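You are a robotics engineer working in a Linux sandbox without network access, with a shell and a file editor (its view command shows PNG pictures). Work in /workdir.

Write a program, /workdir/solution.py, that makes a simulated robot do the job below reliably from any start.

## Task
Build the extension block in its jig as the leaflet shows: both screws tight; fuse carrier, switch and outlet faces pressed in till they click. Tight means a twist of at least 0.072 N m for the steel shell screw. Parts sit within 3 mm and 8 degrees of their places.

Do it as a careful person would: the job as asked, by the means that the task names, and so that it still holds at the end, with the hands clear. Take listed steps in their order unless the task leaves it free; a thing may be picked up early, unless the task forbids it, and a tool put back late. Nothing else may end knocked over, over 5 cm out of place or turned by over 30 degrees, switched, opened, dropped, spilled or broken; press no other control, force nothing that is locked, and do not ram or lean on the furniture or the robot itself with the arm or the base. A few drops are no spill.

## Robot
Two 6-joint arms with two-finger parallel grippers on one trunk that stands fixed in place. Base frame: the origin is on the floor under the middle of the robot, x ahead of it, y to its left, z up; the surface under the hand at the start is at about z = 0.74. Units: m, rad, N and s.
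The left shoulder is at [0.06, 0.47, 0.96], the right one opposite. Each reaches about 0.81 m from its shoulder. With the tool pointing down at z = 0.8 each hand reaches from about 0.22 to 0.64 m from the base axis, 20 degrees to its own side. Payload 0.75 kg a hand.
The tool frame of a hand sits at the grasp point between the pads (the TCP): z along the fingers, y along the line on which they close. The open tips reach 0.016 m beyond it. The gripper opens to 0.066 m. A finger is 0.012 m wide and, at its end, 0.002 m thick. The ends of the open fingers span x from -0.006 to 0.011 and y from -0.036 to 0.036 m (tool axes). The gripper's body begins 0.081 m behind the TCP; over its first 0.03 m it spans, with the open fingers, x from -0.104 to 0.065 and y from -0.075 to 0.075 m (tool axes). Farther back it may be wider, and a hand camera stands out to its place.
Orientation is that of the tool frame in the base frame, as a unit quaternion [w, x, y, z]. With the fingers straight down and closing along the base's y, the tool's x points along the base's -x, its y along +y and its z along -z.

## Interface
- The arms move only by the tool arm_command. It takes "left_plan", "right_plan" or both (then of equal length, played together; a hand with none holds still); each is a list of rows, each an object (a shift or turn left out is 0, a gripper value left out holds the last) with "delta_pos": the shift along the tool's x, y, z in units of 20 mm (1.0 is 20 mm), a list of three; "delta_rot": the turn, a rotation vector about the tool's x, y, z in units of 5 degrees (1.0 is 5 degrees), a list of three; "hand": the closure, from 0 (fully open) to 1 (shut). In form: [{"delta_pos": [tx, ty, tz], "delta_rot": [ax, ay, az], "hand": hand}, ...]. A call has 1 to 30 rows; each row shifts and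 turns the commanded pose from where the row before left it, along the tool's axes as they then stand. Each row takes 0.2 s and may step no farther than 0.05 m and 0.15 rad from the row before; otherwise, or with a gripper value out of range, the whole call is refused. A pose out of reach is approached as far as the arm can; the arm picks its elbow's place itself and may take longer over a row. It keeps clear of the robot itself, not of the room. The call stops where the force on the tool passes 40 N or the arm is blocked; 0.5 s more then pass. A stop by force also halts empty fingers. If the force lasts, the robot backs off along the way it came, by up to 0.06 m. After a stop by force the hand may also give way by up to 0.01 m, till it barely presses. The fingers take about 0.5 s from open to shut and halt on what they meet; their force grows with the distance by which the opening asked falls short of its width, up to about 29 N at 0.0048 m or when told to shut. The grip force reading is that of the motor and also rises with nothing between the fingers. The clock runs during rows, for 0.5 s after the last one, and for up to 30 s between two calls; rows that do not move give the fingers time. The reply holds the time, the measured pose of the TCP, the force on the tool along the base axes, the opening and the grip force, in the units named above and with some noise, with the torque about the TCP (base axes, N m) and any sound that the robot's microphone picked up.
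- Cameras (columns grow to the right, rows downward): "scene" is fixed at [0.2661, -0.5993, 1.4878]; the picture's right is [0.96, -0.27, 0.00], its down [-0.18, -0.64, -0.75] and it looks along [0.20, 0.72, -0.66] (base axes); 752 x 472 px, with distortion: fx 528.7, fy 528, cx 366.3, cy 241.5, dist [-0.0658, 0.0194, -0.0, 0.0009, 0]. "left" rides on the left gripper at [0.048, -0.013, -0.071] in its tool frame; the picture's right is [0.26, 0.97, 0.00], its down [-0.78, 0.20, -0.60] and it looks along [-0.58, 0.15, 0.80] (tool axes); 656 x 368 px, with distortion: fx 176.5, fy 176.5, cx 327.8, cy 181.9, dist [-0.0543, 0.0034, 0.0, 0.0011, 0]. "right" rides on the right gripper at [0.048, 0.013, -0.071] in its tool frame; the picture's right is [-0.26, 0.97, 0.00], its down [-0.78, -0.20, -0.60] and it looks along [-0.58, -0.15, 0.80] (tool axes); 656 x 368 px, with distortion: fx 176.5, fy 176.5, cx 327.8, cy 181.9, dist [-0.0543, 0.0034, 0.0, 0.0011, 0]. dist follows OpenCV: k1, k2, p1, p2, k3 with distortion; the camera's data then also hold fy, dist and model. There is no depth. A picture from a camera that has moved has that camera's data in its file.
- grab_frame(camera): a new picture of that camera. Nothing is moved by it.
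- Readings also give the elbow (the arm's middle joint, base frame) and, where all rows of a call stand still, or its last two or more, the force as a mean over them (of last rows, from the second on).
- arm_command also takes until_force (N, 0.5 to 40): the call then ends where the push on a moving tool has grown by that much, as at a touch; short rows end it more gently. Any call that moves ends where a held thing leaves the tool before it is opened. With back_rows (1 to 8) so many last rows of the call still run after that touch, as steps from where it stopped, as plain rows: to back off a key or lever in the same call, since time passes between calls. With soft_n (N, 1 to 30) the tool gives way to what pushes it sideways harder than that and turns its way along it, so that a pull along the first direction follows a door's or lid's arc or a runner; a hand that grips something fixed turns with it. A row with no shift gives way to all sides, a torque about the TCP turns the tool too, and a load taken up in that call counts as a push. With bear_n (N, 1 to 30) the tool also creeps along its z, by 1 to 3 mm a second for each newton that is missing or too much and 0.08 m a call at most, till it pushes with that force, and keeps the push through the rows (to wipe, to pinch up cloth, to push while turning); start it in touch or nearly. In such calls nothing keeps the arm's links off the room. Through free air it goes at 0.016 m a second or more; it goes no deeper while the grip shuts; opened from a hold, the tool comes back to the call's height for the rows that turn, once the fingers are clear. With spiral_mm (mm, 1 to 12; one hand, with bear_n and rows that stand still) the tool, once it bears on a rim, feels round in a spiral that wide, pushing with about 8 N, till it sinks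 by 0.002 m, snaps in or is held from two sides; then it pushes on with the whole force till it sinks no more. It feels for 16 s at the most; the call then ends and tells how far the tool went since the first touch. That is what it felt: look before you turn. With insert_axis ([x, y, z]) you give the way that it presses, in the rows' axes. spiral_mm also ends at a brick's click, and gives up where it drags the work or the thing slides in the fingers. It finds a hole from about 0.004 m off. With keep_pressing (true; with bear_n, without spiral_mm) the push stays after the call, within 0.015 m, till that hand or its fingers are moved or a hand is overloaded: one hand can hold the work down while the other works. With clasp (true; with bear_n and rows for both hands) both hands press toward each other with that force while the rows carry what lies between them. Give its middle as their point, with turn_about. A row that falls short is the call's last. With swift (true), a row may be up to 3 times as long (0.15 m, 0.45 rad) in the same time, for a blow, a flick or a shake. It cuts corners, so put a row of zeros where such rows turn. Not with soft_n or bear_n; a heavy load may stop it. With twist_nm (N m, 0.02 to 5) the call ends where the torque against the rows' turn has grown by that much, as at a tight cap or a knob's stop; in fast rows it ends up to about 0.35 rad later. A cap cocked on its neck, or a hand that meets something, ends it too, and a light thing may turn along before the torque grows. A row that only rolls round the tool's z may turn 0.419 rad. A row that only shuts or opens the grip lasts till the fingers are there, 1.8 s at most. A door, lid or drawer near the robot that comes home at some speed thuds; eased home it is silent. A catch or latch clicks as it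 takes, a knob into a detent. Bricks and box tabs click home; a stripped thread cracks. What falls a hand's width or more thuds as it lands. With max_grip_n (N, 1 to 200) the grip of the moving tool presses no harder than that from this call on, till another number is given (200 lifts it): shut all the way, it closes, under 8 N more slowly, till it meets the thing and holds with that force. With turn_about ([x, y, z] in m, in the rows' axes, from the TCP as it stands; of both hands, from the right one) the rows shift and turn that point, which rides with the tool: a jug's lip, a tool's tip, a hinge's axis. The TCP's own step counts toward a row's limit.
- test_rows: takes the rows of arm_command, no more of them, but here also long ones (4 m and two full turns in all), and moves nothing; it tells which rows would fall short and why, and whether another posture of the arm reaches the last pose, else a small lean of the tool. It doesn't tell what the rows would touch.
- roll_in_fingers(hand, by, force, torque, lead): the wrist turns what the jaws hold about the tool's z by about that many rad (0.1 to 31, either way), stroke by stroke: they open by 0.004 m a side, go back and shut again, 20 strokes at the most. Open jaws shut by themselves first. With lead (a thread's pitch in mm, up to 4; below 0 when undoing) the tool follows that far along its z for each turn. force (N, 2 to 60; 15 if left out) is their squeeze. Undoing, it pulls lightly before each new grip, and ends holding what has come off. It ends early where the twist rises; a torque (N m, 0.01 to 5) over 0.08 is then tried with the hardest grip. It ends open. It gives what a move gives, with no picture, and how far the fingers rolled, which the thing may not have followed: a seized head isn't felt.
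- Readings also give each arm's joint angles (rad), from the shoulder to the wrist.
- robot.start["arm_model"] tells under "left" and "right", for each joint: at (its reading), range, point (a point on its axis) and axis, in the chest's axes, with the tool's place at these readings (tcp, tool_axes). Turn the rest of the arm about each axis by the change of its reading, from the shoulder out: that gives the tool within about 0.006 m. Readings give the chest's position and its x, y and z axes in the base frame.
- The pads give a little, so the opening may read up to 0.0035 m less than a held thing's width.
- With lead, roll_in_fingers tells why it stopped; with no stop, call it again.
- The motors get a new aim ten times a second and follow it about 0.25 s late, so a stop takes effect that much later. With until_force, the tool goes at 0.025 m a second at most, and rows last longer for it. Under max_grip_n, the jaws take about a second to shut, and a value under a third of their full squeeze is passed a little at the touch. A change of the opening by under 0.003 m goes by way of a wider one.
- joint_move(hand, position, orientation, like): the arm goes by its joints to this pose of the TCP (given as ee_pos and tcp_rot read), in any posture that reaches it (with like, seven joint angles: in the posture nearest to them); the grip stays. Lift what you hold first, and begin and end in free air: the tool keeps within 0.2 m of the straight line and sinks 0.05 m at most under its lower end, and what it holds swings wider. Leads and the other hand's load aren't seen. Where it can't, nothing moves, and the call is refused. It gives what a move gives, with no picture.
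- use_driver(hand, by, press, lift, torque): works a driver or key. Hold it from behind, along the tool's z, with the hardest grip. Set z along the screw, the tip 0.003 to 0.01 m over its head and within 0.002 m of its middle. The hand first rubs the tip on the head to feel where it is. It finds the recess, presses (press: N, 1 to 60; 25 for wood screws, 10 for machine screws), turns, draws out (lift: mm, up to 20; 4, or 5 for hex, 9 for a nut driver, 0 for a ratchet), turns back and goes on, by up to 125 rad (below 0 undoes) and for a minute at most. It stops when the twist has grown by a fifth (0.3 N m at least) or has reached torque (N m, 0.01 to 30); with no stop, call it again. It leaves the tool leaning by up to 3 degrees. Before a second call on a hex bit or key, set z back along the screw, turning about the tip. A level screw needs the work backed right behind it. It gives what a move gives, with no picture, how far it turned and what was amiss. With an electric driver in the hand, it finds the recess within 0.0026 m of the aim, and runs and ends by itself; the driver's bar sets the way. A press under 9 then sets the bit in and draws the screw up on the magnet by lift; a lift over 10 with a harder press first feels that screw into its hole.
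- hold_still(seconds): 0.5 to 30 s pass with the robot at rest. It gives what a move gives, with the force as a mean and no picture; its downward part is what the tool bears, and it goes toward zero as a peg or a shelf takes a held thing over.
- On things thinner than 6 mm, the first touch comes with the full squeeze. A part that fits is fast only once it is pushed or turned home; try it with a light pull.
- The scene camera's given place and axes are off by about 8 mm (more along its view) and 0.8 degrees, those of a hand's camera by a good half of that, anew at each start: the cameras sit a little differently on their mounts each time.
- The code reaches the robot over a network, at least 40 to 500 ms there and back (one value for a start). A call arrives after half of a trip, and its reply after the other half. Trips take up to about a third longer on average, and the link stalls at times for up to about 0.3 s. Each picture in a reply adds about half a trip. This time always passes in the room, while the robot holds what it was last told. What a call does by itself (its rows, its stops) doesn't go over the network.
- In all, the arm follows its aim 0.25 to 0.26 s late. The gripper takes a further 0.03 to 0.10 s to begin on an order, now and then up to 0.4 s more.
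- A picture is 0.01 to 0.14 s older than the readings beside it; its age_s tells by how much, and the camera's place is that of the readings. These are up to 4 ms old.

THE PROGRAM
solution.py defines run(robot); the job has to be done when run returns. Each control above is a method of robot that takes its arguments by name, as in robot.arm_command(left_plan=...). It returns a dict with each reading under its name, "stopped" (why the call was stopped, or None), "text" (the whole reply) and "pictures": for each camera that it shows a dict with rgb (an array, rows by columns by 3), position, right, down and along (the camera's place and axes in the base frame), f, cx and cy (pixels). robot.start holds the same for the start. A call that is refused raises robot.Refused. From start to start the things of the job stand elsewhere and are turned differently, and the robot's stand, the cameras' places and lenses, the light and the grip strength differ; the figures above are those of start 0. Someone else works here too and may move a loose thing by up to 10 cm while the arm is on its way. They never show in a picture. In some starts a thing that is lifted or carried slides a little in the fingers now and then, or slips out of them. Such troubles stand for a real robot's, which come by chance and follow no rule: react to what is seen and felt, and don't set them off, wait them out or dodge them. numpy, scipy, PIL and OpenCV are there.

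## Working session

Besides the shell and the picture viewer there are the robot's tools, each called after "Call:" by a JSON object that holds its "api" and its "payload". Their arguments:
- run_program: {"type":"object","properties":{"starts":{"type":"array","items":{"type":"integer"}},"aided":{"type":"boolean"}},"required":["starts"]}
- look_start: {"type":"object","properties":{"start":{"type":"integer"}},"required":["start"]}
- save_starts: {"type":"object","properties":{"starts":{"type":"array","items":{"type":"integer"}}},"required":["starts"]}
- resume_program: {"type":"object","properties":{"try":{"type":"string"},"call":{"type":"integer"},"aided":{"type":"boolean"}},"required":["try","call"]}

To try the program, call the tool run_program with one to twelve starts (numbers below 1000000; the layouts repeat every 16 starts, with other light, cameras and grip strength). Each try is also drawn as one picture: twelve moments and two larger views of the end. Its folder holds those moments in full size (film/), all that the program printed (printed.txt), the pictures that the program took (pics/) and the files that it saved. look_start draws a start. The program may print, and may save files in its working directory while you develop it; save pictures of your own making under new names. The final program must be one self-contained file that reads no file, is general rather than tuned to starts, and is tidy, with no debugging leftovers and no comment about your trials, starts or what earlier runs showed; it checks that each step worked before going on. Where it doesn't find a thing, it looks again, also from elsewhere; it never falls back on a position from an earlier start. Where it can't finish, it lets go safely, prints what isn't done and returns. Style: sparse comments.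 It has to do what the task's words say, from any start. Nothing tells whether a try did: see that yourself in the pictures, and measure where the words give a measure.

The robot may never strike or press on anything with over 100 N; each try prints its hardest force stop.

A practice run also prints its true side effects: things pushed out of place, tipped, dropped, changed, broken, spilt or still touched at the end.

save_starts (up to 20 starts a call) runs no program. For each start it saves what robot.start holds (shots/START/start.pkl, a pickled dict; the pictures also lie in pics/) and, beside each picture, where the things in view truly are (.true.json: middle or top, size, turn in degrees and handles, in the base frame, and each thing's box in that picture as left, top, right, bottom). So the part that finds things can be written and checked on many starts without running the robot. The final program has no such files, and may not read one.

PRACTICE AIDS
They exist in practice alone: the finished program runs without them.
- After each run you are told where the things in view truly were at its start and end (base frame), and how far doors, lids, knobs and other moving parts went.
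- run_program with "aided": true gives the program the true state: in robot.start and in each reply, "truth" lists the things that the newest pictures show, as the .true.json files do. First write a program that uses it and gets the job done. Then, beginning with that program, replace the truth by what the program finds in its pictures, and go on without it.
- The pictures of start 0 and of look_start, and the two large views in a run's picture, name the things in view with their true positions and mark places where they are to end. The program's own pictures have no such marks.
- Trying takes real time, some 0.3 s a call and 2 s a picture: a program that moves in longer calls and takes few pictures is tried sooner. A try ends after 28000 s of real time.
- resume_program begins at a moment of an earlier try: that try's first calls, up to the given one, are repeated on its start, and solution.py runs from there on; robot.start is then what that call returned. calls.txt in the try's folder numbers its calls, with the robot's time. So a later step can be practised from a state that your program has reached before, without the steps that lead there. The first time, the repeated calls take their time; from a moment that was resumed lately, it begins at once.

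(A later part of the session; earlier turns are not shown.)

```bash
cd /workdir; cat src/40_arm.py src/60_handling.py
```

```text
# ---------------------------------------------------------------- one arm

class Trouble(Exception):
    """A step did not work out; the caller retries."""


class Lost(Trouble):
    """The part is not where it was thought to be."""


OPEN, PAD_GIVE = .066, .0012
STIFFNESS = np.array([65, 200, 200, 40, 200, 13])
PARKED = {side: pose(downward(np.pi), [.27, sign * .47, 1.09]) for side, sign in (('left', 1), ('right', -1))}


def quaternion_pose(position, q):
    w, v = q[0], np.array(q[1:], float)
    return pose(rot(unit(v) * 2 * np.arctan2(norm(v), w)), position)


def camera_pose(picture):
    u, _, vt = np.linalg.svd(np.array([picture['right'], picture['down'], picture['along']]).T)
    return pose(u @ vt, picture['position'])


def between(A, B, step, turn=.08):
    """Poses on the straight way from A to B, without A."""
    way = gap(A, B)
    n = int(max(1, np.ceil(norm(way[:3]) / step), np.ceil(norm(way[3:]) / turn)))
    return [nudged(A, way * k / n) for k in range(1, n + 1)]


class Arm:
    """Poses are true ones: the readings plus the joint offsets that the calibration finds."""

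    def __init__(self, robot, side):
        self.robot, self.side, self.clicked, self.popped = robot, side, False, False
        self.offset = self.usual_offset = np.zeros(6)
        self.read(robot.start)
        self.aim, self.goal = self.read_pose, self.q
        self.heading = self.slack = self.lag = np.zeros(6)
        self.opening, self.part, self.widths = OPEN, None, (0, 0)
        self.picture = robot.start['pictures'][side]
        self.given_mount = inv(self.read_pose) @ camera_pose(self.picture)
        self.mount = self.seen_mount = self.given_mount
        self.masks, self.mat_colour = {}, None

    def read(self, reply):
        self.reply = reply
        self.read_pose = quaternion_pose(reply[self.side + '_ee_pos'], reply[self.side + '_tcp_rot'])
        self.width = reply[self.side + '_gripper_width']
        self.listen(reply)

    def listen(self, reply):
        for sound in re.findall(r'snap|pop', ' '.join(re.findall(r'heard: .*', reply.get('text', '')))):
            self.clicked = sound == 'snap'
            self.popped |= sound == 'pop'

    @property
    def q(self):
        return inverse(self.side, self.read_pose) + self.offset

    @property
    def T(self):
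        return forward(self.side, self.q)

    def correct(self, offset):
        self.goal, self.offset = self.goal - self.offset + offset, offset

    def has(self, kind):
        return self.part is not None and self.part.kind is kind

    def holds(self, tolerance=.0025):
        return self.widths[0] - tolerance < self.width + PAD_GIVE < self.widths[1] + tolerance

    def shut(self, least, most=0, rows=5):
        """Shuts the fingers on something that should be of this width, or of a width in this range."""
        self.stay(rows, opening=0)
        self.widths = least, max(least, most)
        self.opening = self.widths[1]

    def holds_at(self, T):
        """Takes note of where the newest picture shows the held part."""
        self.part.T, self.part.grip = T, inv(T) @ self.view().tool

    def points(self):
        load = [apply(inv(self.part.grip), self.part.kind.skin)] if self.part else []
        return np.vstack([hand_points(self.opening), *load])

    def friction(self, q):
        """How far each joint's command has to lead it."""
        reach = np.hypot(*(chain(self.side, q)[2] - SHOULDER[self.side])[:2])
        band = .003 + .02 * reach
        return np.array([0, .005 - band, -.0065, 0, 0, 0]) + self.heading * [.0046, band, .0065, .0035, .003, .006]

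    def send(self, aims, hand=None, **options):
        """Plays commanded poses; returns why the arm stopped early, if it did."""
        steps = []
        for T in aims:
            steps += between(steps[-1] if steps else self.aim, T, .047, .43 if options.get('swift') else .145)
        for first in range(0, len(steps), 30):
            rows = []
            for T in steps[first:first + 30]:
                move, self.aim = inv(self.aim) @ T, T
                rows.append({'delta_pos': (move[:3, 3] / .02).tolist(), 'delta_rot': (rotvec(move) / (5 * DEG)).tolist()})
                if hand is not None:
                    rows[-1]['hand'] = float(hand)
            self.read(self.robot.arm_command(**{self.side + '_plan': rows}, **options))
            if self.reply['stopped']:
                self.aim, self.goal = self.read_pose, self.q
                return self.reply['stopped']
            if 'out of reach' in self.reply['text']:
                self.aim, self.goal = self.command(self.q), self.q
                return 'out of reach'

    def command(self, q, push=(0, 0, 0)):
        """The pose to ask for: each joint is led by its friction and by the force to be exerted."""
        lead = jacobian(self.side, q, forward(self.side, q)[:3, 3])[:3].T @ push / STIFFNESS
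        return forward(self.side, q - self.offset + self.friction(q) + self.lag + lead)

    def play(self, path, opening=None, force=(0, 0, 0), **options):
        aims = []
        for q in path:
            self.slack = np.clip(self.slack + (q - self.goal) / 5e-4, -1, 1)
            self.heading, self.goal = np.where(np.abs(self.slack) == 1, self.slack, self.heading), q
            aims.append(self.command(q, force))
        if opening is not None:
            self.opening = opening
        return self.send(aims, None if opening is None else 1 - opening / OPEN, **options)

    def move(self, *poses, step=.012, fine=False, **options):
        return self.play(self.line(*poses, step=step, fine=fine), **options)

    def stay(self, rows, **options):
        return self.play([self.goal] * rows, **options)

    def settle(self):
        """Goes on from where the arm is; the waist rests in the middle of its friction."""
        self.goal = self.q
        self.heading, self.slack = self.heading * [0, 1, 1, 1, 1, 1], self.slack * [0, 1, 1, 1, 1, 1]

    def relax(self):
        """Goes on from where the arm is, with all joints in the middle of their friction, where none creeps."""
        self.goal = self.q
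        self.heading = self.slack = np.zeros(6)

    def reset(self):
        """The commanded pose drifts and cannot be read; after a move by the joints it is the measured one."""
        self.relax()
        self.lag = np.zeros(6)
        T = self.read_pose
        with contextlib.suppress(self.robot.Refused):
            self.read(self.robot.joint_move(hand=self.side, position=T[:3, 3].tolist(),
                                            orientation=np.roll(Rotation.from_matrix(T[:3, :3]).as_quat(), 1).tolist(),
                                            like=list(self.reply[self.side + '_joint angles'])))
            self.aim, self.goal = self.read_pose, self.q

    def trim(self):
        """Learns from how far the free arm has missed its goal."""
        self.lag = np.clip(self.lag + (self.goal - self.q) * [0, .8, .6, .6, .6, .6], -.02, .02)
        self.settle()

    def feel_down(self, most):
        """Sinks in small steps until the hand no longer follows; tells whether it met something."""
        heights = [self.T[2, 3]]
        for _ in range(round(most / .002) + 3):
            self.move(shifted(forward(self.side, self.goal), -.002 * Z), fine=True)
            heights.append(self.T[2, 3])
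            if len(heights) > 3 and heights[-3] - heights[-1] < .0011:
                note('   felt', (np.diff(heights) * 1e3).round(1))  #D
                return True

    def without_waist(self, T):
        """T swung about the fingertips into the arm's present plane, since the waist only moves in jerks."""
        pivot = apply(T, inv(self.part.grip)[:3, 3] if self.has(DRIVER) else .022 * Z)
        axis, across = Z if T[2, 2] > -.3 else level(self.goal[0]), level(self.goal[0] + np.pi / 2)
        for _ in range(2):
            wrist = apply(T, -HAND * Z)
            swing = across @ (SHOULDER[self.side] - wrist) / (across @ np.cross(axis, wrist - pivot))
            T = nudged(T, np.r_[0, 0, 0, axis * swing], pivot)
        return T

    def line(self, *poses, step=.012, fine=False, start=None):
        ends = [forward(self.side, self.goal) if start is None else start]
        ends += [self.without_waist(T) if fine else T for T in poses]
        return [inverse(self.side, T) for a, b in zip(ends, ends[1:]) for T in between(a, b, step)]

    def sweep(self, q0, q1, step=.012):
        """The straight way in joint space, without its start."""
        probes = [forward(self.side, q) for q in np.linspace(q0, q1, 5)]
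        steps = np.array([gap(a, b) for a, b in zip(probes, probes[1:])])
        n = int(np.ceil(4 * max(norm(steps[:, :3]).max(), norm(steps[:, 3:]).max() * .15, 1e-6) / step))
        return np.linspace(q0, q1, n + 1)[1:]

    def raised(self, q, height):
        T = forward(self.side, q)
        T[2, 3] = max(T[2, 3], height)
        inward = unit((SHOULDER[self.side] - T[:3, 3]) * [1, 1, 0])
        for pull in np.arange(0, .2, .01):
            if inverse(self.side, shifted(T, inward * pull))[2] > .6:
                break
        return np.clip(inverse(self.side, shifted(T, inward * pull)), LOWEST, HIGHEST)

    def route(self, goal, obstacles, margin):
        """Joint positions between which the straight ways to the goal are free, or None."""
        points, start = self.points(), self.goal
        ends = [(obstacles.arm_clearance(self.side, q, points), forward(self.side, q)[:3, 3]) for q in (start, goal)]

        def free(q):
            tip = forward(self.side, q)[:3, 3]
            need = min(margin, *(clearance - .002 + .1 * norm(tip - end) for clearance, end in ends))
            return obstacles.arm_clearance(self.side, q, points) > need

        def clear(*way):
            return all(free(q) for a, b in zip(way, way[1:]) for path in [self.sweep(a, b)]
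                       for k in (2, 0, 1, 3) for q in path[k::4])

        low = max(end[2] for _, end in ends)
        for via in [[]] + [[self.raised(start, z), self.raised(goal, z)] for z in (low + .025, .88, .94, 1.02) if z > low]:
            if clear(start, *via, goal):
                return [start, *via, goal]
        trees = [[start]], [[goal]]
        for k in range(500):
            own, other = trees[k % 2], trees[1 - k % 2]
            way = own[RANDOM.integers(len(own))]
            step = (RANDOM.normal(size=6) + [0, 0, 1, 0, 0, 0]) * [.04, .04, .04, .2, .2, .4] * RANDOM.uniform(.2, 1.3)
            q = inverse(self.side, nudged(forward(self.side, way[-1]), step))
            if allowed(q) and norm(q - way[-1]) < 1.5 and clear(way[-1], q):
                own.append(way + [q])
                rest = min(other, key=lambda end: norm(end[-1] - q) - 5 * forward(self.side, end[-1])[2, 3])
                if clear(q, rest[-1]):
                    way = (own[-1] + rest[::-1])[::1 - 2 * (k % 2)]
                    for i in range(len(way) - 2, 0, -1):
                        if clear(way[i - 1], way[i + 1]):
                            del way[i]
                    return way

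    def paced(self, way, obstacles):
        """One joint position for each row; slow where there is little room."""
        points, rows = self.points(), []
        for a, b in zip(way, way[1:]):
            path = np.vstack([a, self.sweep(a, b)])
            poses = [forward(self.side, q) for q in path]
            steps = np.array([gap(P, Q) for P, Q in zip(poses, poses[1:])])
            speed = np.clip([.7 * obstacles.arm_clearance(self.side, q, points) for q in path[1:]], .012, .036)
            time = np.r_[0, np.cumsum(np.maximum(norm(steps[:, :3]), norm(steps[:, 3:]) * .27) / speed + 1e-6)]
            ticks = np.linspace(0, time[-1], int(time[-1]) + 2)[1:]
            rows += [a + (b - a) * share for share in np.interp(ticks, time, np.linspace(0, 1, len(time)))] + [b]
        return rows

    def look(self):
        reply = self.robot.grab_frame(camera=self.side)
        self.picture = reply['pictures'][self.side]
        self.listen(reply)
        return self.view()

    def view(self):
        view = View(self.picture, np.eye(4))
        view.arm, view.width = self, self.width
        view.read_q = inverse(self.side, camera_pose(self.picture) @ inv(self.given_mount))
        self.locate(view)
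        key = round(self.width / MM)
        if key not in self.masks:
            self.masks[key] = hand_mask(view, self.seen_mount, key * MM)
        view.range = self.masks[key]
        return view

    def locate(self, view):
        view.tool = forward(self.side, view.read_q + self.offset)
        view.T = view.tool @ self.mount

    def find_camera(self, pictures):
        self.seen_mount, score = find_mount([View(p, self.given_mount) for p in pictures], self.width)
        self.mount, self.masks = self.seen_mount, {}
        return score


# ---------------------------------------------------------------- picking up and setting down

SHELL_BLOCKS = (walls(0, 214, 50, 3, 0, RIM) + [box(0, 0, 214, 50, 0, 7)] + [box(x, 0, 10, 10, 0, 27) for x in SCREW_X]
                + [box(a * 94, b * 23.3, 8, 2.4, 0, 20) for a in (-1, 1) for b in (-1, 1)])
WORKING_X = .415
TRAIL = .07  # the share of the board's way by which loose parts slip back on it
HANDLES = {'right': [((187, -33), 28)], 'left': [((-245, 0), 16), ((-245, 40), 16), ((-165, 0), 16)]}


class Handling(Finder):
    def obstacles(self, without=None, sunk=0):
        if not self.parts:
            return super().obstacles()
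        return Obstacles(self.furniture(sunk) + [around(self.jig, solid, 'shell') for solid in SHELL_BLOCKS]
                         + [part.block() for part in self.parts if part is not without and part.grip is None])

    def working_pose(self):
        return self.home @ at(y=min(WORKING_X - self.home[0, 3], 0) / MM)

    def handle_zone(self, side):
        point, width = HANDLES[side][0]
        return around(self.jig, box(*point, 20, width + 36, 0, 30))

    def lid_zone(self):
        return around(self.jig, box(*FREE_MIDDLE, 232, 64, 0, 30))

    def rides(self, part):
        local = inv(self.jig) @ part.T
        return (apply(local, part.kind.shape.corners)[:, 2].min() > -.003
                and inside_board(apply(local, part.kind.middle)) > (.025 if part.kind is UPPER else 0))

    def crowding(self, arm, T, width, obstacles, gaps=(.012, .007)):
        """The cost of having the fingers around a thing at this tool pose, and the opening for it."""
        near, best = obstacles.near(T[:3, 3], .17), (np.inf, OPEN)
        shut = near.arm_clearance(arm.side, inverse(arm.side, T), hand_points(width))
        for k, opening in enumerate(np.minimum(width + np.array(gaps), OPEN)):
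            if shut > .001 and best[0] > .4 * k:
                clearances = near.distances(apply(T, hand_points(opening))).min(1)
                above = near.distances(apply(shifted(T, .015 * Z), hand_points(opening))).min()
                room, body = min(shut, clearances.min(), above), clearances[-len(HAND_POINTS):].min()
< truncated lines 318-325 >
..., 12, 24, 36]) * DEG):
            if abs(up @ grip.T[:3, 1]) < .15 and up @ grip.T[:3, 2] < -.5:
                T = nudged(grip.T, np.r_[0, 0, 0, up * skew], part.kind.middle)
                span = max(np.ptp(part.kind.shape.corners @ T[:3, 1]).round(3), grip.width)
                grips += [Record(T=T, width=grip.width, span=span, cost=grip.cost + 2 * abs(skew))] * int(span < OPEN - .008)
        return grips

    def plan(self, part, goals, grips, seating=False):
        """The best arm and grip to take the part to one of the goals, each a cost and a pose in the jig's frame."""
        kind, best = part.kind, Record(cost=np.inf, part=part)
        if not (goals and grips):
            return best
        here, there = self.obstacles(part, 3), self.obstacles(part, 0 if seating else 3)
        extra, places = np.array([cost for cost, _ in goals]), self.jig @ np.array([T for _, T in goals])
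        places[:, 2, 3] += (kind.catch + .003) * (seating and kind in (SCREW, FACE))
        if part.grip is None:
            tools = part.T @ np.array([grip.T for grip in grips])
            options = [(cost + grip.cost, arm, grip) for arm in self.arms.values()
                       for cost, grip in zip(awkwardness(arm.side, tools), grips) if cost < np.inf]
        else:
            options = [(0, arm, Record(T=part.grip, width=arm.widths[0], span=arm.opening))
                       for arm in self.arms.values() if arm.part is part]
        checks = 0
        for cost, arm, grip in sorted(options, key=lambda option: option[0]):
            if cost + extra.min() > best.cost - .05 or checks > 2500:
                break
            puts = extra + awkwardness(arm.side, places @ grip.T) * (1 + seating)
            if cost + puts.min() >= best.cost - .05:
                continue
            crowded, opening = self.crowding(arm, part.T @ grip.T, grip.span, here) if part.grip is None else (0, OPEN)
            for k in np.argsort(puts)[:12]:
                checks += 1
                total = cost + crowded + puts[k]
                if total >= best.cost - .05:
                    break
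                total += self.crowding(arm, places[k] @ grip.T, grip.span, there, (.007,))[0] * (1 + seating)
                if total < best.cost:
                    best = Record(cost=total, part=part, arm=arm, G=grip.T, width=grip.width, span=grip.span,
                                  opening=opening, pick_cost=cost + crowded, goal=goals[k][1])
        return best

    def plan_seating(self, part, seat):
        """A screw's foot is only in view with the camera's side level or a little lowered."""
        grips = [copy.copy(grip) for grip in part.kind.grips if grip.seating]
        for grip in grips:
            grip.cost += 2.5 * max(grip.T[2, 0], 0) * (part.kind is SCREW)
        return self.plan(part, [(0, seat @ twin) for twin in part.kind.twins], grips, True)

    def plan_rest(self, part, seats):
        """To a free place that is handy for one of the seats, upright or a quarter turn nearer to it.

        Failing that, the part makes a detour: it is only moved, as it lies and however it can be gripped.
        """
        kind = part.kind
        tips = [np.eye(3)] if part.T[2, 2] > -.5 else [R for R in flat_poses(kind) if abs(R[2, 2]) < .5]
        plan = self.plan(part, self.rest_goals(part, seats, tips), kind.grips)
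        plan.detour, extra = False, 5 + 2 * part.detours
        if plan.cost > extra + 2 and part.grip is None:
            obstacles = self.obstacles(part, 3)
            goals = [(cost + extra + self.uprighting_cost(kind, self.jig @ T, obstacles), T)
                     for cost, T in self.rest_goals(part, seats, [part.T[:3, :3]])]
            other = self.plan(part, goals, kind.grips + self.askew_grips(part))
            other.detour = True
            return min(plan, other, key=lambda plan: plan.cost)
        return plan

    def uprighting_cost(self, kind, T, obstacles):
        """How much worse than at best a part in this pose could be gripped to stand it up."""
        grips = [grip for grip in kind.grips if grip.T[2, 2] < -.68 and (T @ grip.T)[2, 2] < -.62]
        options = [(cost + grip.cost, arm, grip) for arm in self.arms.values() if grips
                   for cost, grip in zip(awkwardness(arm.side, T @ np.array([grip.T for grip in grips])), grips)]
        return min([4] + [cost + self.crowding(arm, T @ grip.T, grip.width, obstacles)[0] - 1.2 * (T[2, 2] < .5)
                          for cost, arm, grip in sorted(options, key=lambda option: option[0])[:2] if cost < 4])

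    def rest_goals(self, part, seats, tips):
        kind, cell, low = part.kind, .005, np.array([-.48, -.3, 0])
        grid = low + cell * np.moveaxis(np.indices((192, 80, 1)), 0, -1)[:, :, 0]
        inside = inside_board(grid)
        grid[..., 2] = -BOARD_THICKNESS * MM * (inside < 0)
        things = Obstacles([b for b in self.obstacles(part).blocks if b.name not in ('bench', 'board')]
                           + [self.handle_zone(side) for side in HANDLES]
                           + [self.lid_zone() for other in self.others(part) if other.kind is UPPER and not self.rides(other)])
        room = np.array([things.distances(apply(self.jig, row + .005 * Z)).min(1) for row in grid])
        bench = np.minimum(np.abs(grid[..., 0]) - BOARD[2] / 2 * MM - .008,
                           apply(inv(self.home) @ self.jig, grid)[..., 1] - BENCH_FRONT * MM)
        bench = np.minimum(bench, .3 - np.abs(grid[..., 0]))
        room = np.minimum(room, np.where(inside > 0, inside + .012 * (kind is UPPER), bench))
        spots, work = grid[::3, ::3].reshape(-1, 3), self.working_pose()
        room = np.minimum(room, np.roll(room, -round(TRAIL * norm(gap(self.jig, work)[:3]) / cell), 1))
        later = np.where(spots[:, 2:] < 0, apply(self.jig, spots), apply(work, spots))
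        handy = [norm((later - shoulder)[:, :2]) for shoulder in SHOULDER.values()
                 if min(norm(((work @ seat)[:3, 3] - shoulder)[:2]) for seat in seats) < .61]
        fixed = 25 * np.clip(np.min(handy, 0) - .55, 0, .2) + 1. * (spots[:, 2] < 0) + 1.5 * norm(spots - [0, -.11, 0])
        goals, wanted = [], .03 if kind is SCREW else .022
        for tip, yaw in itertools.product(tips, np.arange(0, 360, 30) * DEG):
            R = rot(Z * yaw) @ tip
            skin = (kind.skin - kind.middle) @ R.T
            index = np.clip((spots[:, None, :2] + skin[:, :2] - low[:2]) / cell + .5, 0, np.array(room.shape) - 1).astype(int)
            free = room[index[..., 0], index[..., 1]].min(1)
            costs = fixed + (np.maximum(wanted - free, 0) / .012) ** 2 + .2 * abs(np.sin(yaw)) + 99 * (free < .008)
            foot = -(kind.shape.corners - kind.middle) @ R[2]
            goals += [(costs[k], pose(R, spots[k] + Z * foot.max() - R @ kind.middle)) for k in np.argsort(costs)[:120:2]
                      if costs[k] < 99]
        return goals

    def take_bearings(self, arm, exact=False):
        arm.reset()
        arm.stay(1)
        return self.look(arm, exact)

    def lower(self, arm, T, **options):
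        """Comes down on a tool pose from above, correcting on the way."""
        arm.move(shifted(T, .019 * Z), step=.009, **options)
        for height in .013, .006, 0:
            arm.trim()
            arm.move(shifted(T, height * Z), step=.0024, fine=True)
            note('   lower', (gap(shifted(T, height * Z), arm.T)[:3] * 1e3).round(1))  #D

    def rise(self, arm, height):
        arm.settle()
        T = arm.T
        path = arm.line(shifted(T, .012 * Z), step=.004, fine=True)
        return arm.play(path + list(arm.sweep(path[-1], arm.raised(path[-1], T[2, 3] + height))))

    def refit(self, part, view):
        kind, T = part.kind, part.T
        views = self.screened(kind, [view], self.others(part), part.centre)
        flat, shifts = np.abs(T[2, :3]).max() > .995, lattice((11, 11, 0), 1)
        fits = []
        for turn in (0, -10, 10)[:1 if kind is UPPER or kind is SCREW and flat else 3]:
            start = nudged(T, np.r_[0, 0, 0, 0, 0, turn * DEG], part.centre)
            match = edge_match(kind.shape, start, views, shifts, 1.2) - (norm(shifts) / .04) ** 2
            for shift in [shifts[match.argmax()]] + [0 * Z] * (turn == 0):
                fits.append(self.weigh(kind, shifted(start, shift), flat, views, (2, 2, .4, .3, .3, 5) if flat else (2, 2, 1, 3, 3, 4)))
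        found = best_of(fits)
        note('  refit', kind.name, found.worth, found.score, found.colour, (gap(T, found.T) * 1e3).round(1), DEV.robot.err(kind, found.T))  #D
        picture(view, [(kind.shape, found.T)], 'refit')  #D
        if found.worth < kind.sure - .3:
            raise Lost(f'the {kind.name} is not where it was')
        part.place(found.T)

    def see_held(self, arm, view, floor=None):
        """Fits the held part, which can slide and swing between the pads; floor is its height, if known.

        A long part that stands on something is level, and a picture cannot tell a strip's height.
        """
        part, axes, fits = arm.part, view.tool[:3, :3], []
        kind, T = part.kind, view.tool @ inv(part.grip)
        shape, pad = Hidden(kind.shape, [(self.shell(), self.jig)]), apply(view.tool, np.array([PAD_X, 0, 11]) * MM)
        tall = not floor and kind is not STRIP
        steps = lattice((4, 0, 4), 1) - [0, 0, .002] if tall else lattice((5, 0, 0), .5)
        shifts = steps[:, :1] * unit(np.cross(axes[:, 1], Z)) + steps * Z
        swings = np.arange(-6, 7) * min(3 * DEG, .004 / kind.size)
        for swing in [np.cross(T[:3, 2], Z) @ axes[:, 1]] if floor and kind.long else swings:
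            U = nudged(T, np.r_[0, 0, 0, axes[:, 1] * swing], pad)
            U = shifted(U, Z * (floor - apply(U, kind.shape.corners)[:, 2].min())) if floor else U
            costs = (norm(steps) / .02) ** 2 + (swing / .27) ** 2
            k = np.argmax(edge_match(shape, U, [view], shifts, .8) - costs)
            found = fit([shape], shifted(U, shifts[k]), [view], (.6, .3, .6 if tall else .15, .3, .8, .4), (2, 1.5), axes,
                        kind.middle)
            found.worth = found.score + agreement(kind, found.T, [view])[0] - costs[k]
            fits.append(found)
        found = best_of(fits)  #D
        note('  held', kind.name, found.worth, (gap(inv(view.tool) @ T, inv(view.tool) @ found.T) * [1e3, 1e3, 1e3, 57, 57, 57]).round(1), DEV.robot.err(kind, found.T))  #D
        picture(view, [(kind.shape, found.T)], 'held')  #D
        return best_of(fits)

    def check_hold(self, arm):
        if not arm.holds():
            raise Lost(f'the {arm.part.kind.name} is not held as it should be')

    def pick(self, plan):
        part = plan.part
        if plan.cost == np.inf:
            part.misses.append(part.centre)
            raise Lost(f'no way to grip the {part.kind.name}')
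        arm = plan.arm
        note('pick', part.kind.name, arm.side, 'cost', plan.cost, plan.pick_cost, 'tilt', np.arccos(-(part.T @ plan.G)[2, 2]) / DEG, 'q', inverse(arm.side, part.T @ plan.G))  #D
        for _ in range(3):
            T, planned = part.T @ plan.G, part.centre
            self.go(arm, arm.raised(inverse(arm.side, T @ at(z=-28)), T[2, 3] + .035), max(plan.opening, .04), .015)
            self.refit(part, self.take_bearings(arm))
            if norm(part.centre - planned) < .005:
                break
        T = part.T @ plan.G
        cost, opening = self.crowding(arm, T, plan.span, self.obstacles(part, 3))
        if cost + awkwardness(arm.side, T) > plan.pick_cost + 1 + .7 * part.replans:
            part.replans += 1
            raise Trouble(f'the planned grip does not suit the {part.kind.name}')
        self.lower(arm, T, opening=opening)
        if norm(gap(T, arm.T)[:3]) > .0012:
            arm.trim()
            arm.move(T, step=.001, fine=True)
        note('  at', (gap(T, arm.T) * 1e3).round(1))  #D
        if norm(gap(T, arm.T)[:3]) > .005:
            raise Lost(f'the fingers did not get around the {part.kind.name}')
        arm.settle()
        arm.shut(plan.width, plan.span)
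        slip = gap(np.eye(4), inv(T) @ arm.T) * [1, 0, 1, 0, 1, 0]
        part.grip, arm.part = plan.G @ nudged(np.eye(4), slip), part
        note('  width', arm.width * 1e3, (gap(T, arm.T) * 1e3).round(1))  #D
        if not arm.holds():
            part.misses.append(part.centre)
        self.check_hold(arm)
        self.rise(arm, .03)
        self.check_hold(arm)

    def let_go(self, arm, by=.009):
        part, arm.part = arm.part, None
        part.T, part.grip = arm.T @ inv(part.grip), None
        arm.relax()
        arm.stay(1)
        arm.stay(4, opening=min(max(arm.widths[0], arm.width) + by, OPEN))

    def carry(self, arm, goal, height):
        """Takes the held part to a height over a pose in the jig's frame."""
        part = arm.part
        T = shifted(self.jig @ goal @ part.grip, Z * height)
        self.go(arm, arm.raised(inverse(arm.side, T), T[2, 3] + .018), margin=.012)
        arm.reset()
        arm.move(T, step=.005)
        self.check_hold(arm)
        view = self.look(arm, True)
        if part.kind.long:
            arm.holds_at(self.see_held(arm, view).T)

    def set_down(self, plan):
        part, arm = plan.part, plan.arm
        self.carry(arm, plan.goal, .026)
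        T = self.jig @ plan.goal
        self.lower(arm, shifted(T @ part.grip, .003 * Z))
        arm.feel_down(.008)
        note('set down', part.kind.name, plan.goal[:3, 3] * 1e3, (gap(T @ part.grip, arm.T) * 1e3).round(1), DEV.robot.true(part.kind, T)['tilt'])  #D
        self.let_go(arm, .012)
        part.place(shifted(T, gap(T, part.T)[:3] * [1, 1, 0]))
        self.rise(arm, .04)
        note('  ', DEV.robot.err(part.kind, part.T))  #D

    def free_hands(self):
        """Sets down what a hand holds and takes the hands up; tells whether a part's place is unknown after that."""
        unknown = False
        for arm in self.arms.values():
            if arm.part and arm.holds():
                self.rise(arm, .03)
                plan = self.plan_rest(arm.part, arm.part.kind.seats)
                if plan.cost < np.inf:
                    with contextlib.suppress(Trouble):
                        self.set_down(plan)
            if arm.part:
                unknown = True
                if arm.width > .002:
                    arm.feel_down(arm.T[2, 3] - self.jig[2, 3] + .01)
                self.let_go(arm, .012)
            if arm.T[2, 3] < self.jig[2, 3] + .06:
                self.rise(arm, .04)
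        return unknown

    def recover(self, part, trouble):
        note('TROUBLE', trouble)  #D
        if (self.free_hands() or isinstance(trouble, Lost)) and part:
            with contextlib.suppress(Trouble):
                self.find(part)

    def shift(self, plan):
        self.pick(plan)
        self.set_down(plan)
        plan.part.detours += plan.detour
        if plan.span > plan.width:
            self.find(plan.part)
```

```bash
cd /workdir; cat src/70_board.py src/30_room.py src/15_parts.py
```

```text
# ---------------------------------------------------------------- sliding the board

class Board(Handling):
    def in_the_way(self, points, goal):
        return any(inside_board(apply(inv(T), points)).max() > -.008 for T in [self.jig] + between(self.jig, goal, .02))

    def plan_handle(self, arm, goal):
        obstacles = Obstacles([b for b in self.obstacles(sunk=3).blocks if b.name != 'fixture'])
        options = [Record(cost=np.inf)]
        for (point, width), yaw, pitch in itertools.product(HANDLES[arm.side], (0, np.pi), np.arange(-40, 41, 5) * DEG):
            R = downward(yaw, pitch)
            G = pose(R, (np.r_[point, 1 + 4.6 * abs(np.sin(pitch))] - R @ [PAD_X, 0, 16]) * MM)
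            cost = awkwardness(arm.side, np.array([self.jig, goal]) @ G).sum()
            if cost < np.inf:
                crowded, opening = self.crowding(arm, self.jig @ G, width * MM, obstacles)
                cost += crowded + self.crowding(arm, goal @ G, width * MM, Obstacles(driver(self.home, 334, 24)))[0]
                options.append(Record(cost=cost, opening=opening, width=width * MM, G=G))
        return min(options, key=lambda option: option.cost)

    def take_handle(self, arm, goal):
        plan = self.plan_handle(arm, goal)
        for _ in range(3 * (plan.cost < np.inf)):
            T = self.jig @ plan.G
            self.travel(arm, arm.raised(inverse(arm.side, T), T[2, 3] + .04), plan.opening, .015)
            self.take_bearings(arm)
            self.lower(arm, T)
            arm.shut(plan.width)
            note('handle', arm.side, plan.cost, plan.G[:3, 3] * 1e3, arm.width * 1e3, (gap(T, arm.T) * 1e3).round(1))  #D
            if arm.holds(.005):
                return
            self.release_handle(arm)
        raise Trouble('the board could not be taken hold of')

    def release_handle(self, arm):
        arm.stay(3, opening=arm.opening + .01)
        self.rise(arm, .04)

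    def slide(self, goal):
        """Both hands take the board by its fixtures and slide it."""
        arms, start = list(self.arms.values()), self.jig
        riders = [part for part in self.parts if self.rides(part)]
        self.park()
        self.take_handle(arms[0], goal)
        try:
            self.take_handle(arms[1], goal)
        except Trouble:
            self.release_handle(arms[0])
            raise
        holds = [inv(start) @ arm.T for arm in arms]
        forces = np.tile(unit(gap(start, goal)[:3]) * 5 - 2.5 * Z, (2, 1))
        for k, jig in enumerate(between(start, goal, .008) + [goal] * 6):
            misses = [gap(arm.T, jig @ hold)[:3] * [1, 1, 0] for arm, hold in zip(arms, holds)]
            if jig is goal and norm(misses).max() < .002 or not all(arm.holds(.005) for arm in arms):
                break
            for arm, hold, force in zip(arms, holds, forces):
                arm.move(jig @ hold, step=.003, force=force)
            for arm, hold, force in zip(arms, holds, forces):
                force += gap(arm.T, jig @ hold)[:3] * [150, 150, 900] + .4 * Z
                force[:] = np.clip(force, [-14, -14, -9], [14, 14, -2.5])
            note(' slide', *[(gap(arm.T, jig @ hold)[:3] * 1e3).round(1) for arm, hold in zip(arms, holds)], forces.round(1).tolist(), [a.reply[a.side + '_ft_force'] for a in arms], [a.reply['stopped'] for a in arms])  #D
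        ends = [arm.T for arm in arms]
        for arm in arms:
            arm.goal = arm.q
            arm.stay(2)
        for arm in arms:
            self.release_handle(arm)
        self.jig = shifted(goal, np.mean([gap(goal @ hold, end)[:3] for hold, end in zip(holds, ends)], 0) * [1, 1, 0])
        for part in riders:
            trail = TRAIL * (part.seat is None and part.kind not in (STRIP, SCREW))
            part.T = shifted(self.jig @ inv(start) @ part.T, trail * gap(self.jig, start)[:3])
        start = self.jig
        self.find_jig()
        for part in riders:
            part.T = self.jig @ inv(start) @ part.T

    def find_jig(self):
        views = []
        for arm in self.arms.values():
            sign = np.sign(SHOULDER[arm.side][1])
            T = self.jig @ pose(downward(np.pi / 2), np.array([-sign * 100, -70, 150]) * MM)
            self.go(arm, arm.raised(inverse(arm.side, T), 0), OPEN)
            views.append(arm.look())
        T = fit([MAT_SHAPE], self.jig, views, (10, 10, .3, .1, .1, 3), (16, 10, 6, 3)).T
        starts = [T] + [nudged(self.jig, gap(self.jig, find_mat(view).T) * [1, 1, 0, 0, 0, 1]) for view in views]
        found = max((fit([MAT_SHAPE, self.shell()], T, views, (2, 2, .3, .05, .05, 1), (4, 3, 2, 1.5)) for T in starts),
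                    key=lambda found: found.score)
        note('jig', found.score, (gap(self.jig, found.T) * 1e3).round(1))  #D
        self.jig = nudged(self.jig, gap(self.jig, found.T) * [1, 1, 0, 0, 0, 1])

    def within(self, zone):
        return [part for part in self.parts if part.kind not in (STRIP, UPPER) and part.seat is None
                and Obstacles([zone]).distances(apply(part.T, part.kind.skin)).min() < .012]

    def touched(self, goal):
        return [part for part in self.parts if not self.rides(part) and self.in_the_way(apply(part.T, part.kind.skin), goal)]

    def hindrances(self, goal):
        """The parts to be moved first: those ahead of the board, on the upper shell's resting place or at the handles.

        A part that the board would only brush is moved where that is easy.
        """
        way = np.sign((inv(self.jig) @ goal)[1, 3])
        parts = [part for part in self.touched(goal)
                 if (apply(inv(self.jig), part.centre)[1] / MM - BOARD[1]) * way > BOARD[3] / 2 - 26
                 or self.plan_rest(part, part.kind.seats).cost < 4]
        for part in parts:
            if part.kind is UPPER and self.plan_rest(part, UPPER.seats).cost > 5:
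                return self.within(self.lid_zone()) or parts
        for arm in self.arms.values():
            if not parts and self.plan_handle(arm, goal).cost > 6:
                parts = self.within(self.handle_zone(arm.side))
        return parts

    def move_board(self, goal):
        failed, reviewed = [], False
        while norm(gap(self.jig, goal)[:3]) > .015:
            part = max(self.hindrances(goal), key=lambda part: part.kind.size - failed.count(part), default=None)
            if failed.count(part) > 5:
                raise Trouble(f'the {part.kind.name} could not be cleared away' if part else 'the board does not slide')
            failed.append(part)
            try:
                if part:
                    self.shift(self.plan_rest(part, part.kind.seats))
                elif reviewed:
                    brushed = self.touched(goal)
                    self.slide(goal)
                    self.review(brushed)
                else:
                    reviewed = True
                    self.review(self.parts)
            except Trouble as trouble:
                self.recover(part, trouble)
# ---------------------------------------------------------------- what the arms must keep clear of

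def finger_points():
    points = []
    for back in (0, 3, 7, 12, 18, 26, 36, 48, 62, 78):
        slope = min(back, 72)
        points += list(fill((-1.3 - .36 * slope, 8.3 + .26 * slope), (.1 * slope, min(2.4 + .44 * slope, 26)),
                            (16 - back, 16 - back), 5 + back / 4))
    return np.array(points)


FINGER_POINTS = finger_points()
HAND_POINTS = np.vstack([fill((-26, 26), (-62, 62), (-100, -84), 18), fill((30, 60), (-22, 22), (-100, -76), 16),
                         fill((-104, -62), (-19, 19), (-125, -96), 14), fill((-60, 28), (-26, 26), (-150, -105), 24)])


@functools.lru_cache(200)
def hand_points(width):
    return np.vstack([on_finger(FINGER_POINTS, sign, width) for sign in (-1, 1)] + [HAND_POINTS]) * MM


def block(frame, x, y, z, radius=0, name=''):
    """A box given by its ranges in the frame (mm), grown by the radius."""
    low, high = np.array([x, y, z], float).T
    return Record(T=frame @ pose(p=(low + high) / 2 * MM), half=(high - low) / 2 * MM, radius=radius * MM, name=name)


def around(frame, points, name=''):
    return block(frame, *zip(points.min(0), points.max(0)), name=name)


def driver(frame, x, y):
    return [block(frame, (x, x), (y, y), (122, 196), 17, 'driver'), block(frame, (x, x), (y, y), (58, 120), 4, 'driver'),
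            around(frame, box(x, y, 30, 30, 0, 58), 'driver')]


STAND = block(np.eye(4), (-300, 175), (-700, 700), (0, 860), name='stand')
TALL = ('bench', 'leaflet', 'driver', 'stand')


class Obstacles:
    def __init__(self, blocks):
        self.blocks, self.nearby = blocks, {}
        self.R = np.hstack([b.T[:3, :3] for b in blocks]).astype(np.float32)
        self.origin = np.hstack([b.T[:3, 3] @ b.T[:3, :3] for b in blocks]).astype(np.float32)
        self.half = np.hstack([b.half for b in blocks]).astype(np.float32)
        self.radius = np.array([b.radius for b in blocks], np.float32)

    def near(self, point, reach):
        key = tuple((point / .04).round())
        if key not in self.nearby:
            close = self.distances(np.array([key]) * .04)[0] < reach
            self.nearby[key] = Obstacles([b for b, keep in zip(self.blocks, close) if keep or b.name in TALL])
        return self.nearby[key]

    def distances(self, points):
        """From each point to each block; below zero inside."""
        d = (np.abs(points.astype(np.float32) @ self.R - self.origin) - self.half).reshape(len(points), -1, 3)
        outside = np.maximum(d, 0)
        inside = np.minimum(np.maximum(np.maximum(d[..., 0], d[..., 1]), d[..., 2]), 0)
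        return np.sqrt(np.einsum('nbk,nbk->nb', outside, outside)) + inside - self.radius

    def arm_clearance(self, side, q, points):
        T, elbow, wrist, _ = chain(side, q)
        links = np.vstack([np.linspace(elbow, wrist, 13), np.linspace(wrist, wrist + .06 * T[:3, 2], 4)])
        return min(self.distances(apply(T, points)).min(), self.distances(links).min() - .033)

    def hide(self, eye, points):
        """Whether a block stands between the eye and each point."""
        steps = np.linspace(.12, .9, 14)[:, None, None]
        between = (points + (eye - points) * steps).reshape(-1, 3)
        return (self.distances(between).min(1) < 0).reshape(len(steps), -1).any(0)


def along_x(points, z):
    return points[:, [2, 1, 0]] + [0, 0, z]


def ring(y, radius, z):
    points = lathe((radius, z), sides=10) + [0, y, 0]
    return list(zip(points, np.roll(points, 1, 0)))


class Kind:
    """A sort of part. Its frame has the origin under its middle and the jig's axes when it is in place.

    holds: (point, closing axis, width); the first is the one to assemble with.
    bites: how far the fingertips may reach past that point.
    depth: how far the part sinks into its seat; catch: how much of that is left when it meets its snap or thread.
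    aside: a place next to its seat where it stands on the rim.
    sure: the worth of a fit to the pictures that leaves no doubt.
    patches: boxes on the part that are redder than the rest by contrast; they tell its top from its bottom.
    """

    def __init__(self, name, colours, shape, seats, holds, bites, depth, sure, aside, catch=0, twins=2, holes=(),
                 patches=(), contrast=1):
        self.name, self.colours, self.shape, self.seats = name, colours, shape, seats
        self.sure, self.patches, self.contrast = sure, patches, contrast
        self.depth, self.catch, self.aside = depth * MM, catch * MM, np.r_[aside, 0, 0] * MM
        self.low, self.high = shape.corners.min(0), shape.corners.max(0)
        self.middle, self.size = (self.low + self.high) / 2, norm(self.high - self.low)
        self.long = self.size > .09
        self.skin = fill(*zip(self.low, self.high), .012)
        inner = RANDOM.uniform(self.low, self.high, (600, 3))
        self.inner = inner[shape.holds(inner)][:70] - self.middle
        margin = .003 + .02 * self.size
        self.outer = fill(*zip(self.low - margin, self.high + margin), margin + .1 * self.size) - self.middle
        self.outer = np.vstack([self.outer] + [np.array(hole) * MM - self.middle for hole in holes])
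        self.twins = [at(yaw=2 * np.pi * k / twins) for k in range(twins)]
        self.grips = []
        for (point, axis, width), angle, flip, bite, twin in itertools.product(
                holds, np.arange(-180, 180, 7.5) * DEG, (0, np.pi), bites, self.twins[:max(1, twins // 2)]):
            R = rot(axis * angle) @ rot(np.cross(Y, axis) * np.pi / 2) @ downward(flip)
            self.grips.append(Record(T=twin @ pose(R, (point + R @ [-PAD_X, 0, bite - 16]) * MM),
                                     width=width * MM, span=width * MM, cost=.12 * (bites[0] - bite),
                                     seating=axis is holds[0][1] and R[2, 2] < -.6))


STRIP = Kind('contact strip', ['brass'],
             Shape([box(0, 0, 96, 2.1, 0, 12.6)] + [box(x, 0, 8, 4, 11.6, 18.6) for x in (-34, 0, 34)]),
             [at(STRIP_X, y, FLOOR) for y in (STRIP_Y, -STRIP_Y)], [((0, 0, 14), Y, 4)], (6, 3, 0),
             depth=6.6, sure=1, aside=(2.5, 0))
SWITCH = Kind('switch', ['black', 'slate', 'red'],
              Shape([box(0, 0, 19.6, 25.6, .2, 27.6), box(0, 0, 14.8, 20.3, 27.6, 31.5)]),
              [at(SWITCH_X, 0, FLOOR)], [((0, 0, 19), Y, 26), ((0, 0, 19), X, 20), ((0, 0, 16), Z, 31)], (8, 5, 2, -1),
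              depth=7, sure=1.18, aside=(2.6, 3), catch=4.4, patches=[box(0, 0, 16, 22, 28, 33)], contrast=.35)
FUSE = Kind('fuse carrier', ['blue'], Shape([box(0, 0, 11.7, 27.6, .2, 29.8)], marks=outline(0, 0, 2.4, 16.5, 29.8)),
            [at(FUSE_X, 0, FLOOR)], [((0, 0, 20), Y, 28), ((0, 0, 20), X, 12), ((0, 0, 15), Z, 30)], (9, 5, 2, -1),
            depth=7, sure=1.15, aside=(2.6, 3), catch=4.4,
            patches=[box(0, 0, 14, 19, 12, 14.4), box(0, 0, 3, 17, 29, 31)], contrast=.25)
SLEEVE = Kind('cord sleeve', ['grey', 'slate'],
              Shape([box(0, 0, 13.8, 17.5, .2, 19.6), along_x(lathe((6.7, 7), (4.1, 24.1)), 11.7)]),
              [at(SLEEVE_X, 0, FLOOR)], [((0, 0, 13), Y, 18), ((8.5, 0, 11.7), X, 31)], (6, 3, 0, -2),
              depth=4.4, sure=.97, aside=(-3, 0), twins=1)
UPPER = Kind('upper shell', ['white'], Shape([slab(220, 56, 6, 0, 13.8)], UPPER_CUTS, step=2),
             [at(0, 0, RIM)], [((x, 0, 8), Y, 56) for x in (3, -22, 28)], (5, 2, 0),
             depth=5, sure=1.02, aside=(2.2, 2.4), twins=1,
             holes=[(x + a, b, 12) for x in FACE_X + (SWITCH_X,) for a in (-5, 0, 5) for b in (-8, -3, 3, 8)])
SCREW = Kind('screw', ['steel'], Shape([lathe((4.5, 16.2), (4.5, 19.4)), lathe((2.1, 0), (2.1, 16.2))], step=1),
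             [at(x, 0, LID - 16) for x in SCREW_X], [((0, 0, 18), Y, 9)], (4, 2),
             depth=16, sure=.9, aside=(5, 0), catch=5, twins=12)
FACE = Kind('outlet face', ['pink'], Shape([slab(31, 38.8, 3, 6.8, 11.8), box(0, 0, 25, 33, 0, 6.8)],
                                           marks=ring(9.5, 2.4, 11.8) + ring(-9.5, 2.4, 11.8)),
            [at(x, 0, LID - 7) for x in FACE_X], [((0, 0, 9.5), Y, 39), ((0, 0, 9.5), X, 31)], (3, 1),
            depth=7, sure=1.1, aside=(2, 3), catch=4)
DRIVER = Kind('screwdriver', ['black', 'red'],
              Shape([lathe((10, 119), (14, 134), (15.7, 152), (16.2, 180), (15, 196), (10, 203), sides=16),
                     lathe((7, 99), (10.3, 104), (10, 119)), lathe((.8, 0), (2.4, 2.5), (3, 8), (3, 99), sides=8)], step=3),
              [at(237, -107, 4)], [], [], depth=0, sure=1, aside=(0, 0))
KINDS = STRIP, SWITCH, FUSE, SLEEVE, UPPER, SCREW, FACE


class Part:
    """T is its pose; grip is the pose of the tool that holds it, in the part's frame; misses are where grips failed."""

    def __init__(self, kind, T):
        self.kind, self.seat, self.grip, self.misses = kind, None, None, []
        self.detours = self.replans = 0
        self.place(T)

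    def place(self, T):
        self.T = T
        if self.kind is SCREW and abs(T[2, 2]) < .9:
            self.T = T @ at(yaw=np.arctan2(T[2, 1], T[2, 0]))

    @property
    def centre(self):
        return apply(self.T, self.kind.middle)

    def block(self):
        return around(self.T, self.kind.shape.corners / MM, 'part')

    def solids(self):
        return [apply(self.T, solid * MM) for solid in self.kind.shape.solids]
```

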